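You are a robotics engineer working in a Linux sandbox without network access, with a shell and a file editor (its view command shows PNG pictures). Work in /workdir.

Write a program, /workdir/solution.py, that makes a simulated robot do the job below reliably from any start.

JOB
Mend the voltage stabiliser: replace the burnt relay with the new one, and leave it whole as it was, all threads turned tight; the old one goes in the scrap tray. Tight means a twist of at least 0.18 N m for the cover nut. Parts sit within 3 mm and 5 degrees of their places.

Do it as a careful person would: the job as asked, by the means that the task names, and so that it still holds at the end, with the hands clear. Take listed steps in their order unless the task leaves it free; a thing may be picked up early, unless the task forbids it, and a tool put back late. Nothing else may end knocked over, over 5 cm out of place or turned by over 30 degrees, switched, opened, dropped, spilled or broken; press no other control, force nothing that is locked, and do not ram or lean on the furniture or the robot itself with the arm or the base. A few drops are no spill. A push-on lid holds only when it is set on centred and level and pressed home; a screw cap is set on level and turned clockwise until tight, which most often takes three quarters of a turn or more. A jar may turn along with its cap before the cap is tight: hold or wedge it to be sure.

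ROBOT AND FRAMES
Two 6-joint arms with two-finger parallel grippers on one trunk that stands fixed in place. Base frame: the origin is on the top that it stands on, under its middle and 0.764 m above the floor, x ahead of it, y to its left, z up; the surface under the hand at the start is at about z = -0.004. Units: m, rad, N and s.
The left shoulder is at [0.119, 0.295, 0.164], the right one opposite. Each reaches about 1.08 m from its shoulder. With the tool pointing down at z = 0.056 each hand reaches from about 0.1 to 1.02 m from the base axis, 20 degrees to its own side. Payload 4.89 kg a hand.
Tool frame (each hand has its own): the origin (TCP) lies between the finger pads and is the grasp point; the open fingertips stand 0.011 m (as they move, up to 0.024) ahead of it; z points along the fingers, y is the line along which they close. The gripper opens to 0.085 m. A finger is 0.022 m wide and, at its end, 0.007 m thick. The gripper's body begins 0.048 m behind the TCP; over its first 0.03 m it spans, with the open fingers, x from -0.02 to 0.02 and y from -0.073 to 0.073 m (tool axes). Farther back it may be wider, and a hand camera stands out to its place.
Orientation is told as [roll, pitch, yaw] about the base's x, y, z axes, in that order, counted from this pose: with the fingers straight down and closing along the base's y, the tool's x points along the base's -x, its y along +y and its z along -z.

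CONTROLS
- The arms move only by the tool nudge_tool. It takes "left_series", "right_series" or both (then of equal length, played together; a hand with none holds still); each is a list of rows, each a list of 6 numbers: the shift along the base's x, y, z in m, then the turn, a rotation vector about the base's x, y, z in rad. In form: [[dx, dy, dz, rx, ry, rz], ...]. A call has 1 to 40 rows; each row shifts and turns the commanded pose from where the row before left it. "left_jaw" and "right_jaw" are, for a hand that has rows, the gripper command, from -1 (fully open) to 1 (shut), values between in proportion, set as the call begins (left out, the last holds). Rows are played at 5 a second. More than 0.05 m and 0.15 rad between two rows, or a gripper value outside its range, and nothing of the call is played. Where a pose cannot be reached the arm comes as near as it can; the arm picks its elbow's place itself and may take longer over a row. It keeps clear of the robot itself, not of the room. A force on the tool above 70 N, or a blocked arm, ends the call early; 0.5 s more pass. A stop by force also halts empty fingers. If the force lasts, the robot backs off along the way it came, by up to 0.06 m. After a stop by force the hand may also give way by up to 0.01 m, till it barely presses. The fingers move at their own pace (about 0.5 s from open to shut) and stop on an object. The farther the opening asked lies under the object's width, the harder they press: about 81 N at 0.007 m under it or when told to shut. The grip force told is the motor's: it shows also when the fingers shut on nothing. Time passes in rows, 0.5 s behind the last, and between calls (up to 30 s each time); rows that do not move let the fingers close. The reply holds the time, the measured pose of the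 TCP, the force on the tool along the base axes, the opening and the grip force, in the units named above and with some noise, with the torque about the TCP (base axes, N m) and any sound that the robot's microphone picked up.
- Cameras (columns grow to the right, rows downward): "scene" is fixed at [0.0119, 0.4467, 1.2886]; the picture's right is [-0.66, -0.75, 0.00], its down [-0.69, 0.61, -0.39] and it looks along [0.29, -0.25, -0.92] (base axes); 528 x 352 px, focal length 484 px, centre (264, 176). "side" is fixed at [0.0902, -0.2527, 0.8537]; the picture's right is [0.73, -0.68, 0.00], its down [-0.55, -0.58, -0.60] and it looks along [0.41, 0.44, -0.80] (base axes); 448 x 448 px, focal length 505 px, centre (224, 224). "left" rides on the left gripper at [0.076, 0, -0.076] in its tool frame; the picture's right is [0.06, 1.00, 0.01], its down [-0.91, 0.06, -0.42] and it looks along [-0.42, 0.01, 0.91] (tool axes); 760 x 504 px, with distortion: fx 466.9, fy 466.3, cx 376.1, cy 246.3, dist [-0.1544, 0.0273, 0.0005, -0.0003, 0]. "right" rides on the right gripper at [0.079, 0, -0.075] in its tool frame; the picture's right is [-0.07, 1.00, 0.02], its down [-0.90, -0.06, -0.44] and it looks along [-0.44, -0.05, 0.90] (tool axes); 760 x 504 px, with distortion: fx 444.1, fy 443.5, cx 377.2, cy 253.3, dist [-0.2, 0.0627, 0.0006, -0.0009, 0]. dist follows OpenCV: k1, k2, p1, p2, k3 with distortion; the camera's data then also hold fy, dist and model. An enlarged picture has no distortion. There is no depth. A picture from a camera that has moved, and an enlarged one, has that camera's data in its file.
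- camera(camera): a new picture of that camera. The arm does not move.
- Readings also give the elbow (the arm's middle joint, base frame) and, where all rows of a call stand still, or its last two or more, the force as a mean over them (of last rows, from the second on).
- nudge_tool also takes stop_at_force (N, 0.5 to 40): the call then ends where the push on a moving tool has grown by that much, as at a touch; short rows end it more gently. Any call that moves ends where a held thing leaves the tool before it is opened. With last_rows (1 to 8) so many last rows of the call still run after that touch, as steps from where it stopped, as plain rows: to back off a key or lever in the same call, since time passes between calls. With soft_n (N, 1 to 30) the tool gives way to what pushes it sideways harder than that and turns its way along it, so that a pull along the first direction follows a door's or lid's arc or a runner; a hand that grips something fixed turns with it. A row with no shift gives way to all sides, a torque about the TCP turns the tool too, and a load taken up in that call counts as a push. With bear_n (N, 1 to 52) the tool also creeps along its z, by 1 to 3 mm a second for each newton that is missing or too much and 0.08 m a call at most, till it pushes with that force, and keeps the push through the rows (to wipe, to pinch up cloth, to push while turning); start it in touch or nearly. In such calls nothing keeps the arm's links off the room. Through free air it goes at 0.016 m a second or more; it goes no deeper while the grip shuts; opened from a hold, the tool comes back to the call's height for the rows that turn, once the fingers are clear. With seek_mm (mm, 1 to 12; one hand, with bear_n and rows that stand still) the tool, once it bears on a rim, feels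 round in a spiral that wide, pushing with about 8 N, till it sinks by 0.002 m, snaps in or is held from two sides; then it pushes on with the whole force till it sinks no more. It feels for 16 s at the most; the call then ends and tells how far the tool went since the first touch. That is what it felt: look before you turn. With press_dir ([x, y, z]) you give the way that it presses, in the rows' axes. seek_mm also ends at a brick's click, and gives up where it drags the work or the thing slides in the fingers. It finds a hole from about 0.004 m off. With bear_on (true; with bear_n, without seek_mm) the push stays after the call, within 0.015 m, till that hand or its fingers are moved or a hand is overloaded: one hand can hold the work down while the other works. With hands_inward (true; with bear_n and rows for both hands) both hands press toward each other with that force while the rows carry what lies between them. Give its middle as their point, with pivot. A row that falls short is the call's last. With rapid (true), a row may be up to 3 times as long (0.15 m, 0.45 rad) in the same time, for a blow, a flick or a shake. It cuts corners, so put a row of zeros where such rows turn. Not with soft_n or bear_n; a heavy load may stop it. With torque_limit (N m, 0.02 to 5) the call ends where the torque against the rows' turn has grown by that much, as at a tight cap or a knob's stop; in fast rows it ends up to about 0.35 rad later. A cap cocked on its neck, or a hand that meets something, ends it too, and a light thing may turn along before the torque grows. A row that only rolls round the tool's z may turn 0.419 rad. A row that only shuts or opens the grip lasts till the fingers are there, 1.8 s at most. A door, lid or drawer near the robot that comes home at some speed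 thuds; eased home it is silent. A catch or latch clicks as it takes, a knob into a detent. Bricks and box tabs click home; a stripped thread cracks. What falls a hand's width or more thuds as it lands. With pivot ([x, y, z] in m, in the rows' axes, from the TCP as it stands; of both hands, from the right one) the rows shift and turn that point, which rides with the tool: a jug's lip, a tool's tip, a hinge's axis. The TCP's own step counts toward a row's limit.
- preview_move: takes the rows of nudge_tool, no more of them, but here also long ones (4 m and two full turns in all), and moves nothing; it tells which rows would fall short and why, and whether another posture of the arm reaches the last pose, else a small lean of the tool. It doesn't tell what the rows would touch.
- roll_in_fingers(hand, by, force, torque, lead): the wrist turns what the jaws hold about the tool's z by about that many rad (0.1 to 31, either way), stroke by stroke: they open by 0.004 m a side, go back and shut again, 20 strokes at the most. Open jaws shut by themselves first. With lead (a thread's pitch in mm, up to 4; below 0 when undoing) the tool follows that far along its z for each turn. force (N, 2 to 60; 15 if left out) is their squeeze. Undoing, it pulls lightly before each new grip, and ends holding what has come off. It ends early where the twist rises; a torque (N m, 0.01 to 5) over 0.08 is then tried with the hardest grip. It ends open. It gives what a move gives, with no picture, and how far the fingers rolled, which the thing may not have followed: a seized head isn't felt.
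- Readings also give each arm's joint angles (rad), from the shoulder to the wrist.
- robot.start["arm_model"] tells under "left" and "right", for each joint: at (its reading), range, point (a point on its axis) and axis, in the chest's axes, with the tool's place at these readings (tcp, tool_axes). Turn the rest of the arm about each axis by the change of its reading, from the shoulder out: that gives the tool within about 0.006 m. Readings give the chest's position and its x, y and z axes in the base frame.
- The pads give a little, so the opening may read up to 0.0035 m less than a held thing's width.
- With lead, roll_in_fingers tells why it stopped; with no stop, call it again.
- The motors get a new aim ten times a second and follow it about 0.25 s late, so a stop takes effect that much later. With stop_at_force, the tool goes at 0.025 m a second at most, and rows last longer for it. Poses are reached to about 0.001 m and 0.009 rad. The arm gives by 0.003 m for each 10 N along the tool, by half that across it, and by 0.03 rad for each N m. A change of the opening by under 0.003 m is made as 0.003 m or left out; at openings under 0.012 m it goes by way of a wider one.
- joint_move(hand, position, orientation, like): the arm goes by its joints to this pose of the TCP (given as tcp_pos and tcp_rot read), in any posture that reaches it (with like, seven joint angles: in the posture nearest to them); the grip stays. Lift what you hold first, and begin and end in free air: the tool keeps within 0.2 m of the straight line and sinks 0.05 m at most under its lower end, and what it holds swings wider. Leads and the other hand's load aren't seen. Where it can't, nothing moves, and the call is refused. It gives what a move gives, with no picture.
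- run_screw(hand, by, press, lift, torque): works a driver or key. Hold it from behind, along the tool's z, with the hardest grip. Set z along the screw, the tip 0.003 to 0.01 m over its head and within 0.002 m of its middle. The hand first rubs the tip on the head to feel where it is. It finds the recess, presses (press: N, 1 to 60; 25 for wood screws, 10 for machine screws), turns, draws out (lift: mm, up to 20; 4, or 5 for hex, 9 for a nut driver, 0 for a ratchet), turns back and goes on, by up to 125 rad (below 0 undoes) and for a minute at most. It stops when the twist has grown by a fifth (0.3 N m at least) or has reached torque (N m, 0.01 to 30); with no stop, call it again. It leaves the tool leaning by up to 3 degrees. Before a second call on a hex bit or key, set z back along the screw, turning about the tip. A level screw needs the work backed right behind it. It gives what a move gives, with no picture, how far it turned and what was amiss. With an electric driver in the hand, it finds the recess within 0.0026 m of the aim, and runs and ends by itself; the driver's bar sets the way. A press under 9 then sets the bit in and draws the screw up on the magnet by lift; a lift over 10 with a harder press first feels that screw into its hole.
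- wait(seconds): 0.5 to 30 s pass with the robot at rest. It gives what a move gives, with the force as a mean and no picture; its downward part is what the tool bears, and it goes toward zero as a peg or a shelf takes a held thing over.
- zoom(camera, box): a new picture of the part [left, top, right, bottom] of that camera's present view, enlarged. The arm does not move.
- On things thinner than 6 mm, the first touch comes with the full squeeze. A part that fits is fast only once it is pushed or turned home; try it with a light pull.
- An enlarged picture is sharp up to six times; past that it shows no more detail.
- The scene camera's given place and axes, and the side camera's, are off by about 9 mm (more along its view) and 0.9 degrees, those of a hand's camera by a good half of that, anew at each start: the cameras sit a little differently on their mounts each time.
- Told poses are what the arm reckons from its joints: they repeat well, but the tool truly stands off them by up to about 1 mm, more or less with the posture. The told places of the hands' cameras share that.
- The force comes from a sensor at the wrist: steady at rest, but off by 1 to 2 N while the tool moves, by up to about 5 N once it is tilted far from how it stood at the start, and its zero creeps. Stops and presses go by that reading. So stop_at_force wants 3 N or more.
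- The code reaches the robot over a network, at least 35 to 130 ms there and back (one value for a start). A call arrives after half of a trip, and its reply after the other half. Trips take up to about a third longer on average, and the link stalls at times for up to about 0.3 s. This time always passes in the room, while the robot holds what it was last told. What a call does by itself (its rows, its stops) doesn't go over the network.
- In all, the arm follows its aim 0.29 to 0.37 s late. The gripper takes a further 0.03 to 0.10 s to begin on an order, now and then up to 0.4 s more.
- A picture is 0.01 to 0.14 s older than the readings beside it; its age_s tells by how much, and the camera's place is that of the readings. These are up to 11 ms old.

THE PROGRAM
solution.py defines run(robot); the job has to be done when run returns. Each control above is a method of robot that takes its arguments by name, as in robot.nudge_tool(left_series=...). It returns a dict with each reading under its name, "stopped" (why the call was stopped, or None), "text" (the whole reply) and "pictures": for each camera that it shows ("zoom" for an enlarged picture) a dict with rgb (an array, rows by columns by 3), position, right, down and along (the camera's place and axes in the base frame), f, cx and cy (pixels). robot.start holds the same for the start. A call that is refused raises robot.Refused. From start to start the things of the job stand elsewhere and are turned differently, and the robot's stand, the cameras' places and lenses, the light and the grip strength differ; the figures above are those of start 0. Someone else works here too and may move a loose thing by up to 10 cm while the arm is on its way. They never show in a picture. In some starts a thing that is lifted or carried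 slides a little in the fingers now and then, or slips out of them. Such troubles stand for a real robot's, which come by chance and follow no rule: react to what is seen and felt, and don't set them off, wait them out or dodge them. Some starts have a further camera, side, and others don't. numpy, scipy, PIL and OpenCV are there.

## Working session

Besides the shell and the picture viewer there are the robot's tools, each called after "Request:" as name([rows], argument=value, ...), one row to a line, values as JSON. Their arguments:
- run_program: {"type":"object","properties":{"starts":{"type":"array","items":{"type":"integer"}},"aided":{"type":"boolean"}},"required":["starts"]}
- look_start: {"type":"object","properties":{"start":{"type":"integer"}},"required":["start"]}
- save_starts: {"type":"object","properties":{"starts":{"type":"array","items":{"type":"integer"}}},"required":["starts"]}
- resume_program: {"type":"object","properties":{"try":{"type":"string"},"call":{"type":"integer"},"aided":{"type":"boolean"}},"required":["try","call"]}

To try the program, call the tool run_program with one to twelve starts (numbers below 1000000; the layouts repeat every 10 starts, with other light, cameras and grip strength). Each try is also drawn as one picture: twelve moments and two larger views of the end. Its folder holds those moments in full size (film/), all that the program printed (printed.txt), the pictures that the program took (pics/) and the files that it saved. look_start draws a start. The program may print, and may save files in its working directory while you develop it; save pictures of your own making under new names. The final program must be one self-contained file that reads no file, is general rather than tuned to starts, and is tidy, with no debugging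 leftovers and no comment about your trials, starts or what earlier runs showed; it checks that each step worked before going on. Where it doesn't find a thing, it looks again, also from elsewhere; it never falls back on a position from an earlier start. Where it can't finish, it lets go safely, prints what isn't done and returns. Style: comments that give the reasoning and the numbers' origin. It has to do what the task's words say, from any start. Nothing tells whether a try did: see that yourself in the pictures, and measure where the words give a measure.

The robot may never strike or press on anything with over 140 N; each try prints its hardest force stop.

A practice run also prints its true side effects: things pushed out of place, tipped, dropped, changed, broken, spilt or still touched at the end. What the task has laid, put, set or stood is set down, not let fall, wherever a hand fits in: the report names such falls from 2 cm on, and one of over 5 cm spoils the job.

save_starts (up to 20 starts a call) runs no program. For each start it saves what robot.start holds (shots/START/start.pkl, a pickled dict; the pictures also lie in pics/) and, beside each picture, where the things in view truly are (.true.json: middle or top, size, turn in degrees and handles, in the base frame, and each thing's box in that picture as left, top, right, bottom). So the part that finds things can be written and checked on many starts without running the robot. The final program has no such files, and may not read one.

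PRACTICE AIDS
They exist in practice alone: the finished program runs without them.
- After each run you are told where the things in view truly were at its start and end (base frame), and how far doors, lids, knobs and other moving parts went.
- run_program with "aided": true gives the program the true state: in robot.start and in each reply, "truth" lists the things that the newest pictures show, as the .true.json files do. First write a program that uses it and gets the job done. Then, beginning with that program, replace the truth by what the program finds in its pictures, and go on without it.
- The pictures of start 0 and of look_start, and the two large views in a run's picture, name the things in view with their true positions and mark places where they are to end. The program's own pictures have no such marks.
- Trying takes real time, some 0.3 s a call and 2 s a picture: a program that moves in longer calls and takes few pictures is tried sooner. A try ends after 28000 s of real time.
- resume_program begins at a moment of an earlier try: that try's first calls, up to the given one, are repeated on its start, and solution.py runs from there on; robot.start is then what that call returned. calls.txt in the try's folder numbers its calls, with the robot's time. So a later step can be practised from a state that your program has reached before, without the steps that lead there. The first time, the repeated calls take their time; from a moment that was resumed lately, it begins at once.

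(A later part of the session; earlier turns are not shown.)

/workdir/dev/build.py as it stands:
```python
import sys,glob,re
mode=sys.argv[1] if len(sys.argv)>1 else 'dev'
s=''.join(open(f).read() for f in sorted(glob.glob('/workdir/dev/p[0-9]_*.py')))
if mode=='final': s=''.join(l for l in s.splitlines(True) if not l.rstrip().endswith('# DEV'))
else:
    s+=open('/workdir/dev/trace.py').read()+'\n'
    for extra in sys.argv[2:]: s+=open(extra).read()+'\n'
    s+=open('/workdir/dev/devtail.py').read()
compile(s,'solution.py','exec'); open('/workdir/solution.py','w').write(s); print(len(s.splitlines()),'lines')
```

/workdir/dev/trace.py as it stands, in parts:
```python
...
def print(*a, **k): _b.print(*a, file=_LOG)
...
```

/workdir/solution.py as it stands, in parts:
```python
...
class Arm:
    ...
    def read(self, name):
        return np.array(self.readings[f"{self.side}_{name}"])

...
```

```bash
cd /workdir && cat dev/p5_room.py dev/p6_eyes.py dev/p7_hands.py
```

```text
# ------------------------------------------------- keeping clear of things

def finger_boxes(width):
    """Tip, pad, knuckle and link of each finger: their corners in tool axes."""
    half, tip = width / 2, tip_length(width)
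    return [box(*ranges) * (1, side, 1) for side in (1, -1) for ranges in (
        ((-0.011, 0.011), (half, half + 0.008), (tip - 0.02, tip)),
        ((-0.011, 0.011), (half, half + 0.014), (tip - 0.04, tip - 0.018)),
        ((-0.02, 0.02), (half, half + 0.031), (tip - 0.058, tip - 0.038)),
        ((-0.02, 0.02), (0, max(0.062, half + 0.031)), (-0.1, tip - 0.058)))]


@functools.cache
def hand_shape(millimetres):
    """The hand at this opening. Its round body, the camera and the block opposite have 6 mm to spare."""
    return solid(3, disc(0, 0, 44, (-300, -80), 8), box((0, 110), (-26, 26), (-130, -79)),
                 box((-62, 0), (-22, 22), (-128, -79)), *[1000 * part for part in finger_boxes(millimetres / 1000)])


@functools.cache
def tube(radius, overhang, length):
    return solid(8, disc(0, 0, radius, (-overhang, length + overhang), 8))


def bulk(arm, frame, width):
    """The whole arm as things, from its foot to its hand."""
    (middle, across, _), span = arm.wrist(frame[:3, 3], frame[:3, 2]), arm.span(frame)
    (upper, lower), length = arm.links, np.linalg.norm(span)
    angle = np.arccos(min((upper ** 2 + length ** 2 - lower ** 2) / (2 * upper * length), 1))
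    elbow = rot(-angle * across) @ span * upper / length
    joints = [-arm.base[2] * Z, 0 * Z, arm.offsets[0] * across, elbow + arm.offsets[0] * across, elbow + arm.offsets[1] * across,
              span + arm.offsets[1] * across, span + arm.offsets[2] * across, middle - arm.base]
    sizes = (75, 0), (60, 68), (56, 0), (60, 68), (42, 0), (42, 58), (42, 58)  # radius and overhang of each link, mm
    things = []
    for (start, end), size in zip(itertools.pairwise(joints), sizes):
        axes = rot(unit(np.cross(Z, end - start)) * np.arccos(unit(end - start)[2]))
        things.append(Thing("arm", tube(*size, round(1000 * np.linalg.norm(end - start))), pose(arm.base + start, axes)))
    return things + [Thing("hand", hand_shape(round(1000 * width)), frame)]


# The post between the arms, and a fence just outside their feet: the room's walls may stand that near.
FIXTURES = [Thing("post", solid(8, disc(20, 0, 30, (0, 900), 8), disc(20, 0, 60, (0, 80), 8)), np.eye(4))]
FENCE = np.array([[-0.5, -0.58], [0.85, 0.85]])
MARGIN = 0.02  # from things, on the way; the steps of a way are 0.03 m, so nothing fits in between
SQUEEZE = -0.003  # the last resort near a goal: half of what the shapes have to spare
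HOME = {"left": hand_pose((0.45, 0.58, 0.36), 0), "right": hand_pose((0.36, -0.2, 0.36), np.pi / 2)}


def way_out(frame):
    """As straight up as the fingers can go while something lies between them."""
    return unit(Z - frame[2, 1] * frame[:3, 1])


class Mover:
    """Takes the arms from place to place, clear of each other and of all that has been found."""

    def __init__(self, robot):
        self.robot, self.readings = robot, dict(robot.start)
        self.left, self.right = (Arm(robot, side, self.readings) for side in ("left", "right"))
        self.table, self.things = 0.0, []

    def besides(self, *these):
        return [thing for thing in self.things if thing not in these]

    def other_than(self, arm):
        return self.left if arm is self.right else self.right

    def obstacles(self, arm, *spared):
        other = self.other_than(arm)
        return self.besides(arm.load, *spared) + FIXTURES + bulk(other, other.pose, other.width)

    def is_clear(self, arm, frame, width, obstacles, margin, floor=0.012, from_itself=0.005):
        """Whether the arm and its load keep the margin from the obstacles, and this height over the table."""
        if not arm.can_take(frame):
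            return False
        parts = bulk(arm, frame, width)
        hand = parts[-1:] + ([arm.load.at(frame @ arm.grip)] if arm.load else [])
        moving = hand + parts[2:-1]
        corners = np.concatenate([part.corners for part in moving])
        return (corners[:, 2].min() > self.table + floor
                and ((FENCE[0] < corners[:, :2]) & (corners[:, :2] < FENCE[1])).all()
                and all(part.gap(other) > margin for part in moving for other in obstacles)
                and all(part.gap(link) > from_itself for part in hand for link in parts[:5]))

    def room_at(self, arm, frame, width, direction, least=0.0):
        """How far from the pose, in that direction, the arm has room to travel; infinity if it hasn't within 0.3 m."""
        obstacles = self.obstacles(arm)
        return next((distance for distance in np.arange(least, 0.3, 0.015)
                     if self.is_clear(arm, shifted(frame, distance * direction), width, obstacles, MARGIN)), np.inf)

    def route(self, arm, stops, width):
        """The straight way, raised only as far as things need it: what slips from the fingers then falls least."""
        straight, first = [arm.aim] + arm.way(stops, 0.03), self.room_at(arm, arm.aim, width, Z)
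        lifts = [first if first < 0.1 else 0.0]  # however cramped it stands now, the arm may leave
        for frame in straight[1:]:
            lifts.append(self.room_at(arm, frame, width, Z))
            if lifts[-1] == np.inf:
                return None
        lifts = ndimage.grey_closing(ndimage.maximum_filter(lifts, 3), 5)
        way = [shifted(frame, lift * Z) for frame, lift in zip(straight, lifts)] + stops[-1:]
        # Higher isn't always clearer, as under the other arm; so the smoothed way is checked once more.
        obstacles = self.obstacles(arm)
        clear = (self.is_clear(arm, frame, width, obstacles, MARGIN / 2) for frame in arm.way(way, 0.03))
        return way if any(clear) and all(clear) else None  # all that follow the first clear pose

    def detours(self, arm, goal, width):
        """Stops on the way to try: none, then beside the worst of it, as the post or the other arm, then at home."""
        yield []
        straight = arm.way([goal], 0.03)
        lifts = [self.room_at(arm, frame, width, Z) for frame in straight]
        worst = [frame for frame, lift in zip(straight, lifts) if lift == max(lifts)]
        for distance, direction in itertools.product((0.04, 0.08, 0.14), COMPASS):
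            stop = shifted(worst[len(worst) // 2], distance * direction)
            if self.is_clear(arm, stop, width, self.obstacles(arm), MARGIN):
                yield [stop]
        yield [HOME[arm.side]]

    def travel(self, arm, goal, width=None, then=()):
        """Goes to the goal, if a clear way leads there and the arm can go on to the poses then."""
        width = arm.width if width is None else width
        if not self.is_clear(arm, goal, width, self.obstacles(arm), MARGIN):
            return False
        for stops in self.detours(arm, goal, width):
            way = self.route(arm, [*stops, goal], width)
            if way and arm.reaches([*way[:-1:1 + len(way) // 8], goal, *then]):
                if abs(width - arm.width) > 0.002:
                    arm.go(way[0])
                    arm.set_width(width)
                arm.go(*way)
                if np.linalg.norm((arm.pose - goal)[:3, 3]) > 0.008:
                    raise Trouble(f"the {arm.side} hand fell short of its goal")
                return True
        return False

    def entrance(self, arm, goal, width, spared, margin, floor):
        """The nearest pose over the goal that the arm may travel to, if it has room all the way down; or None."""
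        for height in np.arange(0, 0.3, 0.015):
            frame = shifted(goal, height * way_out(goal))
            # The robot halts a hand that comes within 16 mm of its own shoulder.
            if not self.is_clear(arm, frame, width, self.obstacles(arm, *spared), margin, floor, 0.005 + 1.4 * margin):
                return None
            if height > 0.025 and self.is_clear(arm, frame, width, self.obstacles(arm), MARGIN):
                return frame
        return None

    def approach(self, arm, goals, width, spared, margins=(0.012, 0.002, SQUEEZE), floor=0.001):
        """Takes the hand to just over the first of the goals that has room and can be reached; returns that goal.
        The width of the fingers' opening may be given as a function of the goal."""
        opening = width if callable(width) else lambda _: width
        for margin, choice in zip(margins, itertools.tee(goals, len(margins))):
            entrances = ((goal, self.entrance(arm, goal, opening(goal), spared, margin, floor)) for goal in choice)
            for goal, over in itertools.islice((pair for pair in entrances if pair[1] is not None), 12):
                if self.travel(arm, over, opening(goal), then=[goal]):
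                    return goal
        raise NoRoom(f"the {arm.side} hand has no room to get there")

    def get_clear(self, arm):
        if not self.is_clear(arm, arm.aim, arm.width, self.obstacles(arm), MARGIN / 2):
            self.withdraw(arm)

    def gets_home(self, arm):
        self.get_clear(arm)
        return np.linalg.norm(arm.aim - HOME[arm.side]) < 0.05 or self.travel(arm, HOME[arm.side])

    def park(self, arm):
        """Takes the arm out of the way. Where the other arm bars its way, that one goes first."""
        if not (self.gets_home(arm) or self.gets_home(self.other_than(arm)) and self.gets_home(arm)):
            raise Trouble(f"the {arm.side} arm has no way out")

    def nearest_room(self, arm, directions, least):
        """The nearest pose in these directions from which the arm may travel on, or None."""
        distances = [self.room_at(arm, arm.aim, arm.width, direction, least) for direction in directions]
        return shifted(arm.aim, min(distances) * directions[np.argmin(distances)]) if min(distances) < np.inf else None

    def withdraw(self, arm, direction=None):
        """Backs the hand out of close quarters by the shorter way, slowly enough for the robot's own force stop."""
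        ways = [direction] if direction is not None else [way_out(arm.aim)] + ([] if arm.load else [-arm.aim[:3, 2]])
        goal = self.nearest_room(arm, ways, 0.03)
        arm.go(shifted(arm.aim, 0.03 * ways[0]) if goal is None else goal, step=0.01)  # no grip is deeper than 0.03 m
        if goal is None and (goal := self.nearest_room(arm, unit(COMPASS + Z / 2), 0)) is not None:
            arm.feel(goal, force=6, step=0.005)


# ----------------------------------------------------------- finding things

TABLE_AREA = np.array([[0.1, -0.45], [0.72, 0.56]])  # what the survey sees and the arms reach
SURE = 0.45  # share of a shape's edges that must be there; true fits reach 0.55 to 0.85
# Changes to a stance of the camera that has no room or no view, the least first: distance, turn and lean.
DODGES = sorted(itertools.product((1, 1.3, 1.7, 2.2), np.arange(-3, 3, 0.5), (0, -0.35, 0.3, 0.55)),
                key=lambda dodge: np.abs(dodge) @ (4, 1, 2))


class Finder(Mover):
    """Finds things with the right hand's camera."""

    def __init__(self, robot):
        super().__init__(robot)
        self.correction, self.mount = np.eye(4), None

    def snapshot(self):
        arm = self.right
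        picture = self.robot.camera(camera="right")["pictures"]["right"]
        view = View(picture, self.correction, [apply(arm.pose, part) for part in finger_boxes(arm.width)])
        self.mount = inv(arm.pose) @ view.frame
        return view

    def survey(self, backward=False):
        """Seven overlapping pictures of the whole table, from above all that stands on it."""
        ends, yaw = ((-0.22, 0.26), -np.pi / 2) if backward else ((0.2, -0.34), np.pi / 2)
        views = [self.snapshot() for y in np.linspace(*ends, 7)
                 if self.travel(self.right, hand_pose((0.42, y, 0.38), yaw), OPEN)]
        if len(views) < 4:
            raise NotSeen("the table couldn't be looked over")
        return views

    def look_from(self, point, distance, yaw, lean, screens, views):
        """A new view with the point a little above its middle, clear of the fingers; None if there is no such view."""
        frame = hand_pose(point, yaw, lean)
        camera = frame @ self.mount
        eye = point - distance * unit(camera[:3, 2] - 0.12 * camera[:3, 1])
        if (any(np.linalg.norm(eye - view.place) < 0.06 for view in views)
                or any(thing.shape.hides(thing.local([point]), thing.local(eye))[0] for thing in screens)):
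            return None
        return self.snapshot() if self.travel(self.right, shifted(frame, eye - camera[:3, 3]), OPEN) else None

    def look_at(self, point, stances, spared=()):
        """Pictures from about these stances: distance, turn from the arm's own side, and lean."""
        outward = heading(point - self.right.base) + 0.25
        screens = [thing for thing in self.obstacles(self.right, *spared)
                   if thing.shape.radius > 0.05 and thing.distance([point])[0] > 0]
        views = []
        for distance, turn, lean in stances[::1 if self.right.roll(self.right.aim) > 0 else -1]:
            tries = (self.look_from(point, distance * farther, outward + turn + more_turn, lean + more_lean, screens, views)
                     for farther, more_turn, more_lean in DODGES)
            views += itertools.islice(filter(None, tries), 1)
        if len(views) < 2:
            raise NotSeen("the camera couldn't get a view")
        return views

    def look_round(self, thing, distance=None):
        distance = distance or 0.15 + 0.6 * thing.shape.radius
        return self.look_at(thing.mark, [(distance, turn, 0.1) for turn in (-1.9, 0, 1.9)], [thing])

    def calibrate_at(self, spot, survey):
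        """The camera sits some 5 mm and 0.5 degrees off its told place, and the fits allow only 0.6 mm."""
        stances = (0.19, -2.3, -0.1), (0.22, -1.3, 0.1), (0.18, -0.4, -0.35), (0.26, 0.5, -0.3), (0.18, 1.1, 0.15), (0.2, 2.2, 0.1)
        self.table = calibrate(survey[::2] + self.look_at(spot, stances), self.table)

    def likeliest(self, thing, views, area):
        """The thing's likeliest pose within the area, be it on the table or on something else."""
        guesses = [search(thing, views, area, self.table, freedom, self.besides(thing)) for freedom in (SLIDING, FREE) if views]
        best = max(guesses, key=lambda guess: guess.evidence, default=None)
        print("   searched", thing.name, best and "%.2f %.0f %s" % (best.share, best.evidence, check(best)))  # DEV
        if best is None or best.evidence <= 0:
            raise NotSeen(f"nothing there looks like the {thing.name}")
        return best.frame

    def refit(self, thing, views):
        """Takes over the thing's pose from these pictures, if it is plainly at or near its last place."""
        others = self.besides(thing)
        found = settled(best_fit([thing], views, self.table, FREE, others), views, self.table, others)
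        print("   refit", thing.name, "%.2f %.0f" % (found.share, found.evidence), check(found))  # DEV
        # A faint outline, as of the dark relay in the tray, will do just where it was expected.
        if found.evidence > 5 and (found.share > SURE or np.abs(found.corners - thing.corners).max() < 0.004):
            thing.frame = found.frame
            return True
        return False

    def locate(self, thing):
        """Looks where the thing was; if it has gone, round that place, then over the whole table from both ends."""
        last_seen, views = thing.frame, []
        nearby = np.clip(thing.mark[:2] + [[-0.15], [0.15]], *TABLE_AREA)
        for guess in (lambda: last_seen,
                      lambda: self.likeliest(thing, views, nearby),
                      lambda: self.likeliest(thing, self.look_round(thing, 0.33), nearby),
                      lambda: self.likeliest(thing, self.survey(), TABLE_AREA),
                      lambda: self.likeliest(thing, self.survey(backward=True), TABLE_AREA)):
            with contextlib.suppress(NotSeen):
                thing.frame = guess()
                views = self.look_round(thing)
                if self.refit(thing, views):
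                    return views
            thing.frame = last_seen
        raise NotSeen(f"the {thing.name} wasn't found")

    def glance(self, thing):
        """A last look from just above: someone may have moved the thing while the arm was on its way."""
        found = fit(thing, [self.snapshot()], SLIDING, self.besides(thing))
        print("   glance", thing.name, "%.2f %.0f" % (found.share, found.evidence), check(found))  # DEV
        if found.evidence < -2 or np.linalg.norm(found.mark - thing.mark) > 0.003:
            raise Trouble(f"the {thing.name} is no longer where it was")

    def check_grip(self):
        """What is carried may slide between the pads. One picture shows that only across its line of sight."""
        arm, view = self.right, self.snapshot()
        across = unit(np.cross(arm.load.mark - view.place, arm.pose[:3, 1]))
        found = fit(arm.load, [view], np.array([[*across, 0, 0, 0, 0]]))
        print("   grip", arm.load.name, "%.2f %.0f moved %.1f" % (found.share, found.evidence, 1000 * (found.mark - arm.load.mark) @ across), "was", check(arm.load))  # DEV
        if found.share < SURE / 2 or np.linalg.norm(found.mark - arm.load.mark) > 0.002:  # the fingers hide much
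            raise Trouble(f"the {arm.load.name} slid in the fingers")

    def find_tray(self, views, area, others):
        outline, likeness = rough_search(Thing("tray", TRAY_OUTLINE), views, area, self.table, SLIDING, others)[0]
        print("   tray %.2f" % likeness, check(outline))  # DEV
        if likeness < 0.4:
            raise NotSeen("the scrap tray wasn't found")
        return outline.frame


# -------------------------------------------------- picking up, setting down

STEEPEST = np.radians(59)  # leaning farther, the hand's body would meet the table
# Grips about the closing line: square to a face, or slanting so that a quarter turn in the air is possible.
SLANTS = np.radians([face + slant for face in (0, 90, 180, 270) for slant in (0, 20, -20, 35, -35, 45)])
SPARE = 0.018  # the fingers open this much wider than what they take
PARKING_AREA = np.array([[0.2, -0.34], [0.65, 0.47]])


def lean_of(hand):
    return np.pi - tilt(hand)


def gripped_range(thing, hand):
    """Where the thing begins and ends along the closing line. The cover is taken by its handle."""
    places = apply(inv(hand), thing.world(COVER.first_part) if thing.shape is COVER else thing.corners)[:, 1]
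    return places.min(), places.max()


def width_across(thing, hand):
    return np.ptp(gripped_range(thing, hand))


def lowest_tip(hand, width):
    return apply(hand, np.concatenate(finger_boxes(width)))[:, 2].min()


def grasp_of(thing, closing, slant, end_on=False):
    """The hand's pose round the thing. Without slant it comes from the thing's own top; end on, it closes on that."""
    hand = pose(thing.mark, thing.frame[:3, :3] @ rot(end_on * np.pi / 2 * X)) @ hand_pose((0, 0, 0), closing, slant)
    width = width_across(thing, hand)
    hand = hand @ pose((0, np.mean(gripped_range(thing, hand)), thing.shape.depth - tip_length(width)))
    # Slanting fingertips grip a little higher, to stay off what the thing lies on.
    too_low = thing.corners[:, 2].min() + 0.001 - lowest_tip(hand, width)
    return shifted(hand, np.clip(too_low, 0, 0.003) * way_out(hand))


def top_grasps(thing):
    """The grasps for fitting a part. Across its width, the relay shows the camera its contacts, and so any slide."""
    return [grasp_of(thing, closing, 0) for closing in (thing.shape.closings if thing.shape is NUT else (0, np.pi))]


def ups(thing, hand):
    """The directions that may point up when the thing is set down from this grasp, the most upright first.
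    The hand's body and camera must stay off the table."""
    body = apply(hand, [corner for corner in hand_shape(0).corners if corner[2] < 0])
    axes = sorted([*thing.frame[:3, :3].T, *-thing.frame[:3, :3].T], key=lambda up: up @ hand[:3, 2])
    slanting = [up for up in axes[1:] if -up @ hand[:3, 2] > np.cos(STEEPEST) and min(body @ up) > min(thing.corners @ up)]
    return sorted(axes[:1] + slanting, key=lambda up: -round(up @ thing.frame[:3, 2]))


def pressing(point, yaw, lean, width):
    """The leaning hand's pose with the lowest edge of its fingertips at the point."""
    return hand_pose(point, yaw, lean) @ pose((-0.011, 0, -tip_length(width)))


class Handler(Finder):
    """Picks things up and sets them down."""

    def __init__(self, robot):
        super().__init__(robot)
        self.clutter = np.zeros((0, 3))

    def grip(self, arm, thing, grasps):
        """Shuts the fingers on the thing, by the first grasp that has room; returns the thing's pose in the hand."""
        grasp = self.approach(arm, grasps, lambda grasp: width_across(thing, grasp) + SPARE, [thing])
        if arm is self.right:
            self.glance(thing)
        if arm.feel(grasp, force=6, step=0.005):
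            raise Trouble(f"the fingers met something on the way to the {thing.name}")
        arm.set_width(0)
        # The pads give, so the opening reads up to 3.5 mm short.
        if not -0.0045 < arm.width - width_across(thing, grasp) < 0.002:
            raise Trouble(f"the fingers didn't get the {thing.name}")
        # Shutting squares and centres the thing; along the pads it stays where the hand really came to.
        miss = apply(inv(arm.pose), thing.mark) - apply(inv(grasp), thing.mark)
        return shifted(inv(grasp) @ thing.frame, miss * (1, 0, 1))

    def take(self, arm, thing, grasps):
        arm.grip, arm.load = self.grip(arm, thing, grasps), thing
        # The hollow cover must leave along its walls, even if it lies askew.
        self.withdraw(arm, thing.frame[:3, 2] if thing.shape is COVER else None)

    def any_grasps(self, arm, thing, to_right_it):
        """All grasps, the easiest first; or those first that bring the thing nearest to standing upright."""
        def effort(grasp):
            up = ups(thing, grasp)[0]
            righting = 2 * up @ grasp[:3, 2] - 10 * up @ thing.frame[:3, 2]
            return lean_of(grasp) ** 2 + 0.01 * arm.roll(grasp) ** 2 + to_right_it * righting

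        # What has rolled against a wall leaves room for the fingers only at its ends.
        lines = [(closing, False) for closing in thing.shape.closings] + [(0, True), (np.pi, True)]
        lines, slants = (lines[:2], SLANTS[:3]) if thing.shape is COVER else (lines, SLANTS)
        grasps = [grasp_of(thing, closing, slant, end_on) for closing, end_on in lines for slant in slants]
        grasps = sorted((grasp for grasp in grasps if lean_of(grasp) < STEEPEST), key=effort)
        if not grasps:
            raise Trouble(f"the {thing.name} lies so that it can't be gripped")
        return grasps

    def release(self, arm):
        arm.load = None
        arm.set_width(arm.width + SPARE)
        self.withdraw(arm)

    def standings(self, arm, spots, height, turns=12):
        """Poses of the load at these spots, nearest first. A little chance keeps a bad choice from recurring."""
        thing = arm.load
        choices = sorted(itertools.product(spots, np.linspace(-np.pi, np.pi, turns, endpoint=False)), key=lambda choice:
                         np.linalg.norm(choice[0][:2] - thing.mark[:2]) + 0.02 * (abs(choice[1]) + RANDOM.random()))
        for up in ups(thing, arm.pose):
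            about_mark = pose(-thing.mark) @ righted(thing, up)
            # Slanting fingers may reach a few millimetres lower than a flat nut does.
            z = height - min(thing.at(about_mark).corners[:, 2].min(), lowest_tip(about_mark @ inv(arm.grip), arm.width))
            yield from (level(*spot[:2], z, yaw) @ about_mark for spot, yaw in choices)

    def set_down(self, arm, frames, margins):
        goal = self.approach(arm, (frame @ inv(arm.grip) for frame in frames), arm.width, (), margins, floor=-0.001)
        if arm.lower(goal, late=0.012) > 0.022:  # what has slid in the fingers touches early, but not that early
            raise Trouble(f"the {arm.load.name} came down on something")
        self.release(arm)

    def bare_spots(self, avoided, room):
        xs, ys = (np.arange(low, high, 0.02) for low, high in PARKING_AREA.T)
        spots = np.array(list(itertools.product(xs, ys, [self.table + 0.01])))
        spots = spots[np.min([thing.distance(spots) for thing in avoided], axis=0) > room]
        return spots[cdist(spots, self.clutter).min(axis=1, initial=1) > 0.04]

    def is_handy(self, arm, thing, margin):
        """Whether there is room for the grasp that the thing needs next, and for lifting it."""
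        grasps = top_grasps(thing) if tilt(thing.frame) < 0.1 else self.any_grasps(arm, thing, arm is self.right)[:2]
        return any(self.is_clear(arm, shifted(grasp, 0.1 * Z), OPEN, FIXTURES, margin)
                   and self.entrance(arm, grasp, width_across(thing, grasp) + SPARE, [thing], margin, floor=-0.1) is not None
                   for grasp in grasps)

    def put_on_table(self, arm, avoided):
        """Sets the load down at the nearest bare spot that leaves room to take it up again; ample room, if it can."""
        def has_room(thing, room):
            return (all(thing.gap(other) > room for other in avoided)
                    and thing.distance(self.clutter).min(initial=1) > 0.005 and self.is_handy(arm, thing, room / 2))

        spots = self.bare_spots(avoided, 0.05)
        self.set_down(arm, (frame for room in (0.045, 0.02) for frame in self.standings(arm, spots, self.table)
                            if has_room(arm.load.at(frame), room)), [0.012])
```

```bash
cd /workdir && python dev/build.py final && awk '{ if (length($0) > 120) n++ } END {print n " lines over 120"}' solution.py && awk '{print length($0)}' solution.py | sort -n | tail -3 && (python -m pyflakes solution.py 2>&1 | head; python - <<'E'
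import ast,re,collections
s=open('/workdir/solution.py').read()
t=ast.parse(s)
names=collections.Counter(re.findall(r'[A-Za-z_]\w*',s))
defs=[n.name for n in ast.walk(t) if isinstance(n,(ast.FunctionDef,ast.ClassDef))]
for n in ast.walk(t):
    if isinstance(n,ast.Name) and isinstance(n.ctx,ast.Store): defs.append(n.id)
    if isinstance(n,ast.Attribute) and isinstance(n.ctx,ast.Store): defs.append(n.attr)
    if isinstance(n,ast.arg): defs.append(n.arg)
print([d for d in set(defs) if names[d]<2])
E
) ; cat dev/trace.py dev/devtail.py dev/ed.py
```

```text
1670 lines
22 lines over 120
129
131
131
python3.13: No module named pyflakes
['run']

# ---- development tracing
import builtins as _b
_LOG = open('trace.txt', 'w', buffering=1)
def print(*a, **k): _b.print(*a, file=_LOG)
class _Trace:
    def __init__(s, robot):
        s._r = robot; s.start = dict(robot.start); s.Refused = robot.Refused; s.n = 0; s.truth = {}; s.log=[]
        if 'arm_model' not in s.start: s.start['arm_model'] = _ARM_MODEL
        s._take(robot.start)
    def _take(s, rep):
        for x in rep.get('truth') or []: s.truth[x['name']] = x
    def __getattr__(s, name):
        f = getattr(s._r, name)
        def call(**kw):
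            try: rep = f(**kw)
            except s.Refused as e:
                print('REFUSED', name, e); raise
            s.n += 1; s._take(rep)
            if name in ('camera','zoom'):
                s.log.append({'n':s.n,'name':name,'kw':kw,**{k:v for k,v in rep.items() if k not in('pictures','text')}})
                return rep
            if name == 'preview_move':
                print('#%d preview'%s.n, rep['text'][:110]); return rep
            h = 'left' if 'left_series' in kw or kw.get('hand')=='left' else 'right'
            o = {k:(round(v,3) if isinstance(v,float) else v) for k,v in kw.items() if 'series' not in k and k!='hand'}
            ex = [l for l in rep['text'].split('\n') if not l.startswith(('left_','right_','chest','clock','right joints','left joints'))]
            ex = ' | '.join(ex).replace('the force on the tool changed by as much as was asked; the commanded pose now lies on the row\'s line, as far along as the tool got','TOUCH')
            print('#%d t%.0f %s %s'%(s.n,rep['clock'],name[:5],h[0]), rep[h+'_tcp_pos'], rep[h+'_tcp_rot'], 'F', rep[h+'_force'], 'T', rep[h+'_wrist_torque'], 'w', rep[h+'_gripper_width'], rep[h+'_finger_force'], o or '', ex, ('OTHER %s' % f2) if np.linalg.norm(f2 := rep[('right' if h == 'left' else 'left') + '_force']) > 5 else '')
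            return rep
        return call
_ARM_MODEL = {'left': {'at': [-0.44, -0.15586, 0.00017, 1.78826, 1.63171, 1.57149, -0.43947], 'range': [[-2.96706, 2.96706], [-1.65806, 1.95477], [0.0, 0.0], [0.03491, 2.86234], [-1.15192, 4.76475], [-2.96706, 2.96706], [-3.05433, 3.05433]], 'point': [[0.06, 0.42, 0.0], [0.1188, 0.2951, 0.0], [0.1188, 0.2951, 0.0], [0.0033, 0.3856, 0.4199], [0.3572, 0.5522, 0.3958], [0.4114, 0.4373, 0.3958], [0.5017, 0.48, 0.2957]], 'axis': [[0.0, 0.0, -1.0], [-0.426, 0.9047, 0.0], [0.0, 0.0, 0.0], [-0.426, 0.9047, 0.0], [0.426, -0.9047, 0.0], [0.9047, 0.426, -0.0006], [0.0008, -0.0004, 1.0]], 'slides': [False, False, False, False, False, False, False], 'tcp': [0.5016, 0.48, 0.1537], 'tool_axes': [[-1.0, -0.0005, 0.0008], [-0.0005, 1.0, 0.0004], [-0.0008, 0.0004, -1.0]]}, 'right': {'at': [0.54, 0.17942, 0.0, 1.54985, 1.72857, 1.57097, 0.53931], 'range': [[-2.96706, 2.96706], [-1.65806, 1.95477], [0.0, 0.0], [0.03491, 2.86234], [-1.15192, 4.76475], [-2.96706, 2.96706], [-3.05433, 3.05433]], 'point': [[0.06, -0.42, 0.0], [-0.0109, -0.3016, 0.0], [-0.0109, -0.3016, 0.0], [0.1215, -0.375, 0.4182], [0.4535, -0.176, 0.3563], [0.3882, -0.0671, 0.3563], [0.4739, -0.0157, 0.2563]], 'axis': [[0.0, 0.0, 1.0], [-0.5141, 0.8577, 0.0], [0.0, 0.0, 0.0], [-0.5141, 0.8577, 0.0], [0.5141, -0.8577, 0.0], [-0.8577, -0.5141, 0.0007], [-0.0005, -0.0005, -1.0]], 'slides': [False, False, False, False, False, False, False], 'tcp': [0.4738, -0.0158, 0.1142], 'tool_axes': [[-1.0, -0.0007, 0.0005], [-0.0007, 1.0, -0.0005], [-0.0005, -0.0005, -1.0]]}}

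_T = [None]
def check(t):
    """error against the truth, in mm and degrees"""
    r = _T[0]
    names = {'box':'stabiliser cover','cover':'stabiliser cover','chassis':'stabiliser chassis','nut':'cover nut','tray':'scrap tray'}
    tr = r.truth.get(names.get(t.name, t.name))
    lo, hi = t.shape.corners.min(0), t.shape.corners.max(0)
    if t.shape is CHASSIS: lo[2] = 0
    c = t.world((lo+hi)/2); me = '@%s tilt %.0f' % ((c*1000).round().astype(int), np.degrees(tilt(t.frame)))
    if not tr: return me
    yaw = heading(t.frame[:,0]) if tilt(t.frame) < 1 else heading(-t.frame[:,2])
    return me + ' ERR %s yaw %.1f truetilt %s' % (((c-tr['centre'])*1000).round(1), (np.degrees(yaw)-tr['yaw']+90) % 180-90, tr['tilt'])
_D = []
def dump(j):
    import pickle, traceback, sys
    print('      at', ' > '.join('%s:%d' % (f.name, f.lineno) for f in traceback.extract_tb(sys.exc_info()[2])[1:]))
    _D.append({'n': _T[0].n, 'table': j.table, 'clutter': j.clutter, 'correction': j.correction.copy(), 'mount': j.mount, 'readings': {k: v for k, v in j.readings.items() if k != 'pictures'},
               'things': [(t.name, t.frame, t.scale, t.shape.corners if t.name == 'leaflet' else None) for t in j.things], 'truth': dict(_T[0].truth),
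               'arms': [(a.aim, a.load and a.load.name, a.grip) for a in (j.left, j.right)]})
    pickle.dump(_D, open('dump.pkl', 'wb'))
_run = run
def run(robot):
    import pickle, traceback, time
    np.set_printoptions(suppress=True, linewidth=200)
    _T[0] = robot = _Trace(robot)
    try: _run(robot)
    except Exception: print(traceback.format_exc()); raise
    finally:
        pickle.dump(robot.log, open('log.pkl','wb')); print('cpu', time.process_time())
        L = [l.strip()[:110] for l in open('trace.txt') if l.startswith(('Beginning','Not done','The stab','FORCED'))]; _b.print(' | '.join(L[:4]+L[4:][-2:]))
def sub(name, *pairs):
    import glob
    p = glob.glob('/workdir/dev/%s_*.py' % name)[0]; s = open(p).read()
    for a, b in zip(pairs[::2], pairs[1::2]):
        assert s.count(a) == 1, (s.count(a), a)
        s = s.replace(a, b)
    open(p, 'w').write(s)
def redef(name, head, text):
    """replace the def that begins with this line"""
    import glob, re
    p = glob.glob('/workdir/dev/%s_*.py' % name)[0]; L = open(p).read().split('\n')
    i = [k for k, l in enumerate(L) if l.strip().startswith(head)]; assert len(i) == 1, (head, i); i = i[0]
    ind = len(L[i]) - len(L[i].lstrip()); j = i + 1
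    while j < len(L) and (not L[j].strip() or len(L[j]) - len(L[j].lstrip()) > ind): j += 1
    while not L[j - 1].strip(): j -= 1
    if not text:
        while j < len(L) and not L[j].strip(): j += 1
    open(p, 'w').write('\n'.join(L[:i] + (text.strip('\n').split('\n') if text else []) + L[j:]))
```

```bash
cd /workdir && grep -n '.\{121,\}' dev/p[0-9]_*.py | grep -v "# DEV" | sed 's/dev\///' | cut -c1-190; cat dev/plansim.py
```

```text
p2_view.py:61:        points, codes = cv2.SIFT_create(2500, contrastThreshold=0.02).detectAndCompute(even.astype(np.uint8), self.valid)
p3_model.py:38:            return np.array([(a + (b - a) * (n + 0.5) / count, *rest) for size, a, b, *rest in edges if size > millimetres
p3_model.py:39:                             for count in [int(np.linalg.norm(b - a) * 1000 / millimetres + 0.7)] for n in range(count)])
p3_model.py:110:          *[(box(xs, (y - 2.05, y + 2.05), (2.6, 9.8)), BRASS) for xs in ((-10.8, -10.7), (10.7, 10.8)) for y in (-7.7, 0, 7.7)],
p4_fit.py:36:    pixels, outward, colours, shows = (a[0] for a in drawn_edges(view, thing.shape.samples, thing.frame[None], thing.scale))
p4_fit.py:66:FREE, LEVEL, SLIDING, GROWING = (np.eye(7)[rows] for rows in ([0, 1, 2, 3, 4, 5], [0, 1, 2, 5], [0, 1, 5], [0, 1, 5, 6]))
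p4_fit.py:246:    corners = [(depth, end, height) for end in ends for depth, height in ((foot, 0), (top, 275), (top + 30, 275), (top + 30, 0))]
p5_room.py:33:    joints = [-arm.base[2] * Z, 0 * Z, arm.offsets[0] * across, elbow + arm.offsets[0] * across, elbow + arm.offsets[1] * across,
p5_room.py:39:        things.append(Thing("arm", tube(*size, round(1000 * np.linalg.norm(end - start))), pose(arm.base + start, axes)))
p6_eyes.py:52:            tries = (self.look_from(point, distance * farther, outward + turn + more_turn, lean + more_lean, screens, views)
p6_eyes.py:65:        stances = (0.19, -2.3, -0.1), (0.22, -1.3, 0.1), (0.18, -0.4, -0.35), (0.26, 0.5, -0.3), (0.18, 1.1, 0.15), (0.2, 2.2, 0.1)
p6_eyes.py:70:        guesses = [search(thing, views, area, self.table, freedom, self.besides(thing)) for freedom in (SLIDING, FREE) if views]
p7_hands.py:50:    slanting = [up for up in axes[1:] if -up @ hand[:3, 2] > np.cos(STEEPEST) and min(body @ up) > min(thing.corners @ up)]
p7_hands.py:115:            z = height - min(thing.at(about_mark).corners[:, 2].min(), lowest_tip(about_mark @ inv(arm.grip), arm.width))
p7_hands.py:134:                   and self.entrance(arm, grasp, width_across(thing, grasp) + SPARE, [thing], margin, floor=-0.1) is not None
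p8_job.py:34:        return np.abs(self.cover.corners[:, 2] - self.table - self.cover.scale * (COVER.corners + COVER_SEAT)[:, 2]).max() < 0.0025
p8_job.py:172:            clear = itertools.takewhile(lambda roll: self.is_clear(arm, self.at_nut(roll), NUT_OPENING, obstacles, 0.006), rolls)
p8_job.py:190:            self.nut.frame = at_height(self.nut.frame, np.clip(height, self.cover.world(NUT_SEAT)[2], self.thread_top() + 0.001))
p8_job.py:259:            targets = [level(*self.chassis.world(STUD_TIP), yaw) for yaw in np.linspace(0, 2 * np.pi, 12, endpoint=False)]
p8_job.py:298:            goals = [pressing(self.chassis.world((x, y, PLATE_TOP)), heading(-self.chassis.frame[:, 0]) + turn, lean, width)
p8_job.py:337:        self.tray.frame = self.find_tray(views, self.tray.mark[:2] + [[-0.13], [0.13]], self.besides(self.tray, self.old))
p8_job.py:368:            goal = self.fetch(self.new, [seat, seat @ level(0, 0, 0, np.pi)], [self.chassis])  # it fits either way round
"""kinematic dry run of the job's planning on random layouts"""
_n=__name__; __name__='x'; exec(open('/workdir/tmp/t11.py').read()); __name__=_n
import builtins, traceback
LOG=[]
def print(*a,**k): LOG.append(' '.join(map(str,a)))
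def dump(j): LOG.append('   at '+' > '.join(f.name for f in traceback.extract_tb(sys.exc_info()[2])[1:]))
def layout(seed):
    rs=np.random.default_rng(seed); j=job(10+seed%10); j.mount=mount_of(10+seed%10)
    if seed<10: return j
    base=[(t,t.frame.copy()) for t in j.things]; L=j.things[0]
    while True:
        c=pose((0.38,0.13,0)); G=c@level(*rs.uniform(-0.04,0.04,2),0,rs.uniform(-.15,.15))@inv(c)
        for grp,dx,da in (([L],0.03,0.15),([j.chassis,j.cover,j.nut,j.old],0.02,0.3),([j.new],0.03,0.4),([j.tray],0.03,0.3)):
            f0=dict(base)[grp[0]]; o=pose(f0[:3,3]); M=o@level(*rs.uniform(-dx,dx,2),0,rs.uniform(-da,da))@inv(o)
            for t in grp: t.frame=G@M@dict(base)[t]
        if (L.gap(j.cover)>0.015 and j.tray.gap(j.cover)>0.015 and j.new.gap(j.cover)>0.03 and L.gap(j.tray)>0.02
            and np.linalg.norm((j.tray.mark-j.left.base)[:2])>0.14 and j.new.mark[0]>0.17 and j.cover.mark[0]>0.28): return j
def dry(seed,drops=0):
    global RANDOM; RANDOM=np.random.default_rng(seed)
    LOG.clear(); j=layout(seed); rs=np.random.default_rng(seed+1000); S={'w':{'left':OPEN,'right':OPEN},'hold':{'left':False,'right':False},'rows':0,'pics':0,'drops':drops}
    truth={}
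    def play(a,poses,width=None,**o):
        S['rows']+=len(poses)+3
        if width is not None: S['w'][a.side]=width; S['hold'][a.side]=False
        drop=a.load and S['drops'] and len(poses)>5 and rs.random()<0.15
        end=poses[rs.integers(len(poses))] if drop else poses[-1]
        setpose(j,a,end,S['w'][a.side]); a.aim=end; j.readings[a.side+'_finger_force']=80*S['hold'][a.side]; j.readings['text']='snap'
        if a.load:
            t=a.load; t.frame=a.aim@a.grip
            if drop:
                for _ in range(200):
                    A=rot(rs.uniform(-3.2,3.2)*Z)@t.shape.rests[rs.integers(len(t.shape.rests))]
                    if t is j.cover: A=rot(rs.normal(0,.1)*Z)@t.frame[:3,:3]
                    f=pose([*(t.frame[:2,3]+rs.normal(0,0.01+0.0005*_+(0 if t is j.cover else 0.03),2)),set_on(t,A,j.table)],A)
                    if all(t.at(f).gap(o)>0.002 for o in j.besides(t)+FIXTURES):
                        truth[t]=f; S['drops']-=1; S['w'][a.side]=0; S['hold'][a.side]=False; j.readings[a.side+'_finger_force']=0; j.readings[a.side+'_gripper_width']=0
                        print('DROP',t.name,f[:3,3],f[2,:3],'gap %.3f'%min(t.at(f).gap(o) for o in j.besides(t)))
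                        raise Trouble('slipped')
    Arm.play=play
    Arm.reaches=lambda a,t:True
    def lower(a,goal,early=0,late=0):
        if a.load is j.nut and late>0.011 and late<0.0119: goal=shifted(goal,-LEAD_IN*Z); a.play([goal]); return -LEAD_IN
        a.play([goal]); return 0
    Arm.lower=lower
    Arm.keep_pressing=lambda a:None
    def feel(a,target,force=4,step=0):
        if force>=40: return True
        a.play([target]); return False
    Arm.feel=feel
    class V: pass
    def snapshot():
        v=V(); v.place=(j.right.aim@j.mount)[:3,3]; S['pics']+=1; return v
    j.snapshot=snapshot
    def refit(t,views):
        if t in truth: t.frame=truth.pop(t)
        return True
    j.refit=refit; j.glance=lambda t:None; j.check_grip=lambda:None; j.find_tray=lambda *a:j.tray.frame
    grip0=j.grip
    def grip(arm,thing,grasps):
        sw=Arm.set_width
        def set_width(w):
            if w==0: S['w'][arm.side]=width_across(thing,arm.aim); S['hold'][arm.side]=True; arm.play([arm.aim])
            else: sw(arm,w)
        arm.set_width=set_width
        try: return grip0(arm,thing,grasps)
        finally: del arm.set_width
    j.grip=grip
    def unscrew():
        lo,hi=j.free_rolls(); print('rolls %.1f'%(hi-lo)); j.nut.frame=at_height(j.nut.frame,j.thread_top()); S['w']['right']=0.025; S['hold']['right']=True
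        j.right.play([j.at_nut(lo)]); j.right.grip,j.right.load=inv(j.right.aim)@j.nut.frame,j.nut; j.right.play([shifted(j.right.aim,0.008*Z)])
    def screw():
        lo,hi=j.free_rolls(); print('rolls %.1f'%(hi-lo)); j.nut.frame=at_height(j.nut.frame,j.cover.world(NUT_SEAT)[2]); j.right.play([j.at_nut(lo+0.6)]); j.tight=True
    j.unscrew_nut,j.screw_nut_down=unscrew,screw
    t0=time.process_time(); bad=None
    for name in ('stand_new_relay_up','take_nut_off','take_cover_off','scrap_old_relay','plug_new_relay_in','put_cover_on','put_nut_on'):
        if not j.achieve(getattr(j,name)): bad=name; break
        print('==',name,S['rows'],[t.frame[:2,3] for t in (j.new,j.nut,j.cover)])
    if not bad:
        try: j.free_hands(); j.park(j.right)
        except Trouble: bad='finish'
    return dict(seed=seed,bad=bad,cpu=time.process_time()-t0,rows=S['rows'],pics=S['pics'],log=list(LOG)),j
def one(a):
    try: return dry(*a)[0]
    except Exception: return dict(seed=a[0],bad='CRASH',cpu=0,rows=0,pics=0,log=LOG+['Beg '+traceback.format_exc()])
def plot(j,out='/workdir/tmp/m.png'):
    im=np.full((700,600,3),255,np.uint8); px=lambda P:np.c_[P[:,0]*550+120,380-P[:,1]*550].astype(np.int32)
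    for t in j.things+FIXTURES: cv2.polylines(im,[cv2.convexHull(px(t.corners))],True,(0,0,0))
    for a,c in ((j.left,(255,0,0)),(j.right,(0,0,255))):
        for t in bulk(a,a.aim,a.width) or []: cv2.polylines(im,[cv2.convexHull(px(t.corners))],True,c)
    for p in px(j.clutter): cv2.circle(im,tuple(map(int,p)),1,(0,160,0))
    if out: cv2.imwrite(out,im)
    return im
if __name__=='__main__':
    from multiprocessing import Pool
    seeds=eval(sys.argv[1]); d=int(sys.argv[2]); n=0; R_=[]
    with Pool(int(os.environ.get("NP",2))) as p:
        for r in p.imap(one,[(s,d) for s in seeds]):
            R_.append(r); T=[l for l in r['log'] if l.startswith(('Beg','   at','DROP')) and 'slipped' not in l and not l.endswith('play')]
            if r['bad'] or any(l.startswith('Beg') for l in T): builtins.print(r['seed'],r['bad'],'cpu %.0f rows %d'%(r['cpu'],r['rows']),' '.join(dict.fromkeys(T)).replace('Beginning afresh: ','')[:(2000 if r['bad']=='CRASH' else 420)],flush=True)
    builtins.print('failed',sum(bool(r['bad']) for r in R_),'of',len(R_),'cpu',np.percentile([r['cpu'] for r in R_],[50,90,100]),'rows',np.percentile([r['rows'] for r in R_],[50,90,100]),'pics',np.percentile([r['pics'] for r in R_],[50,90,100]))
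```

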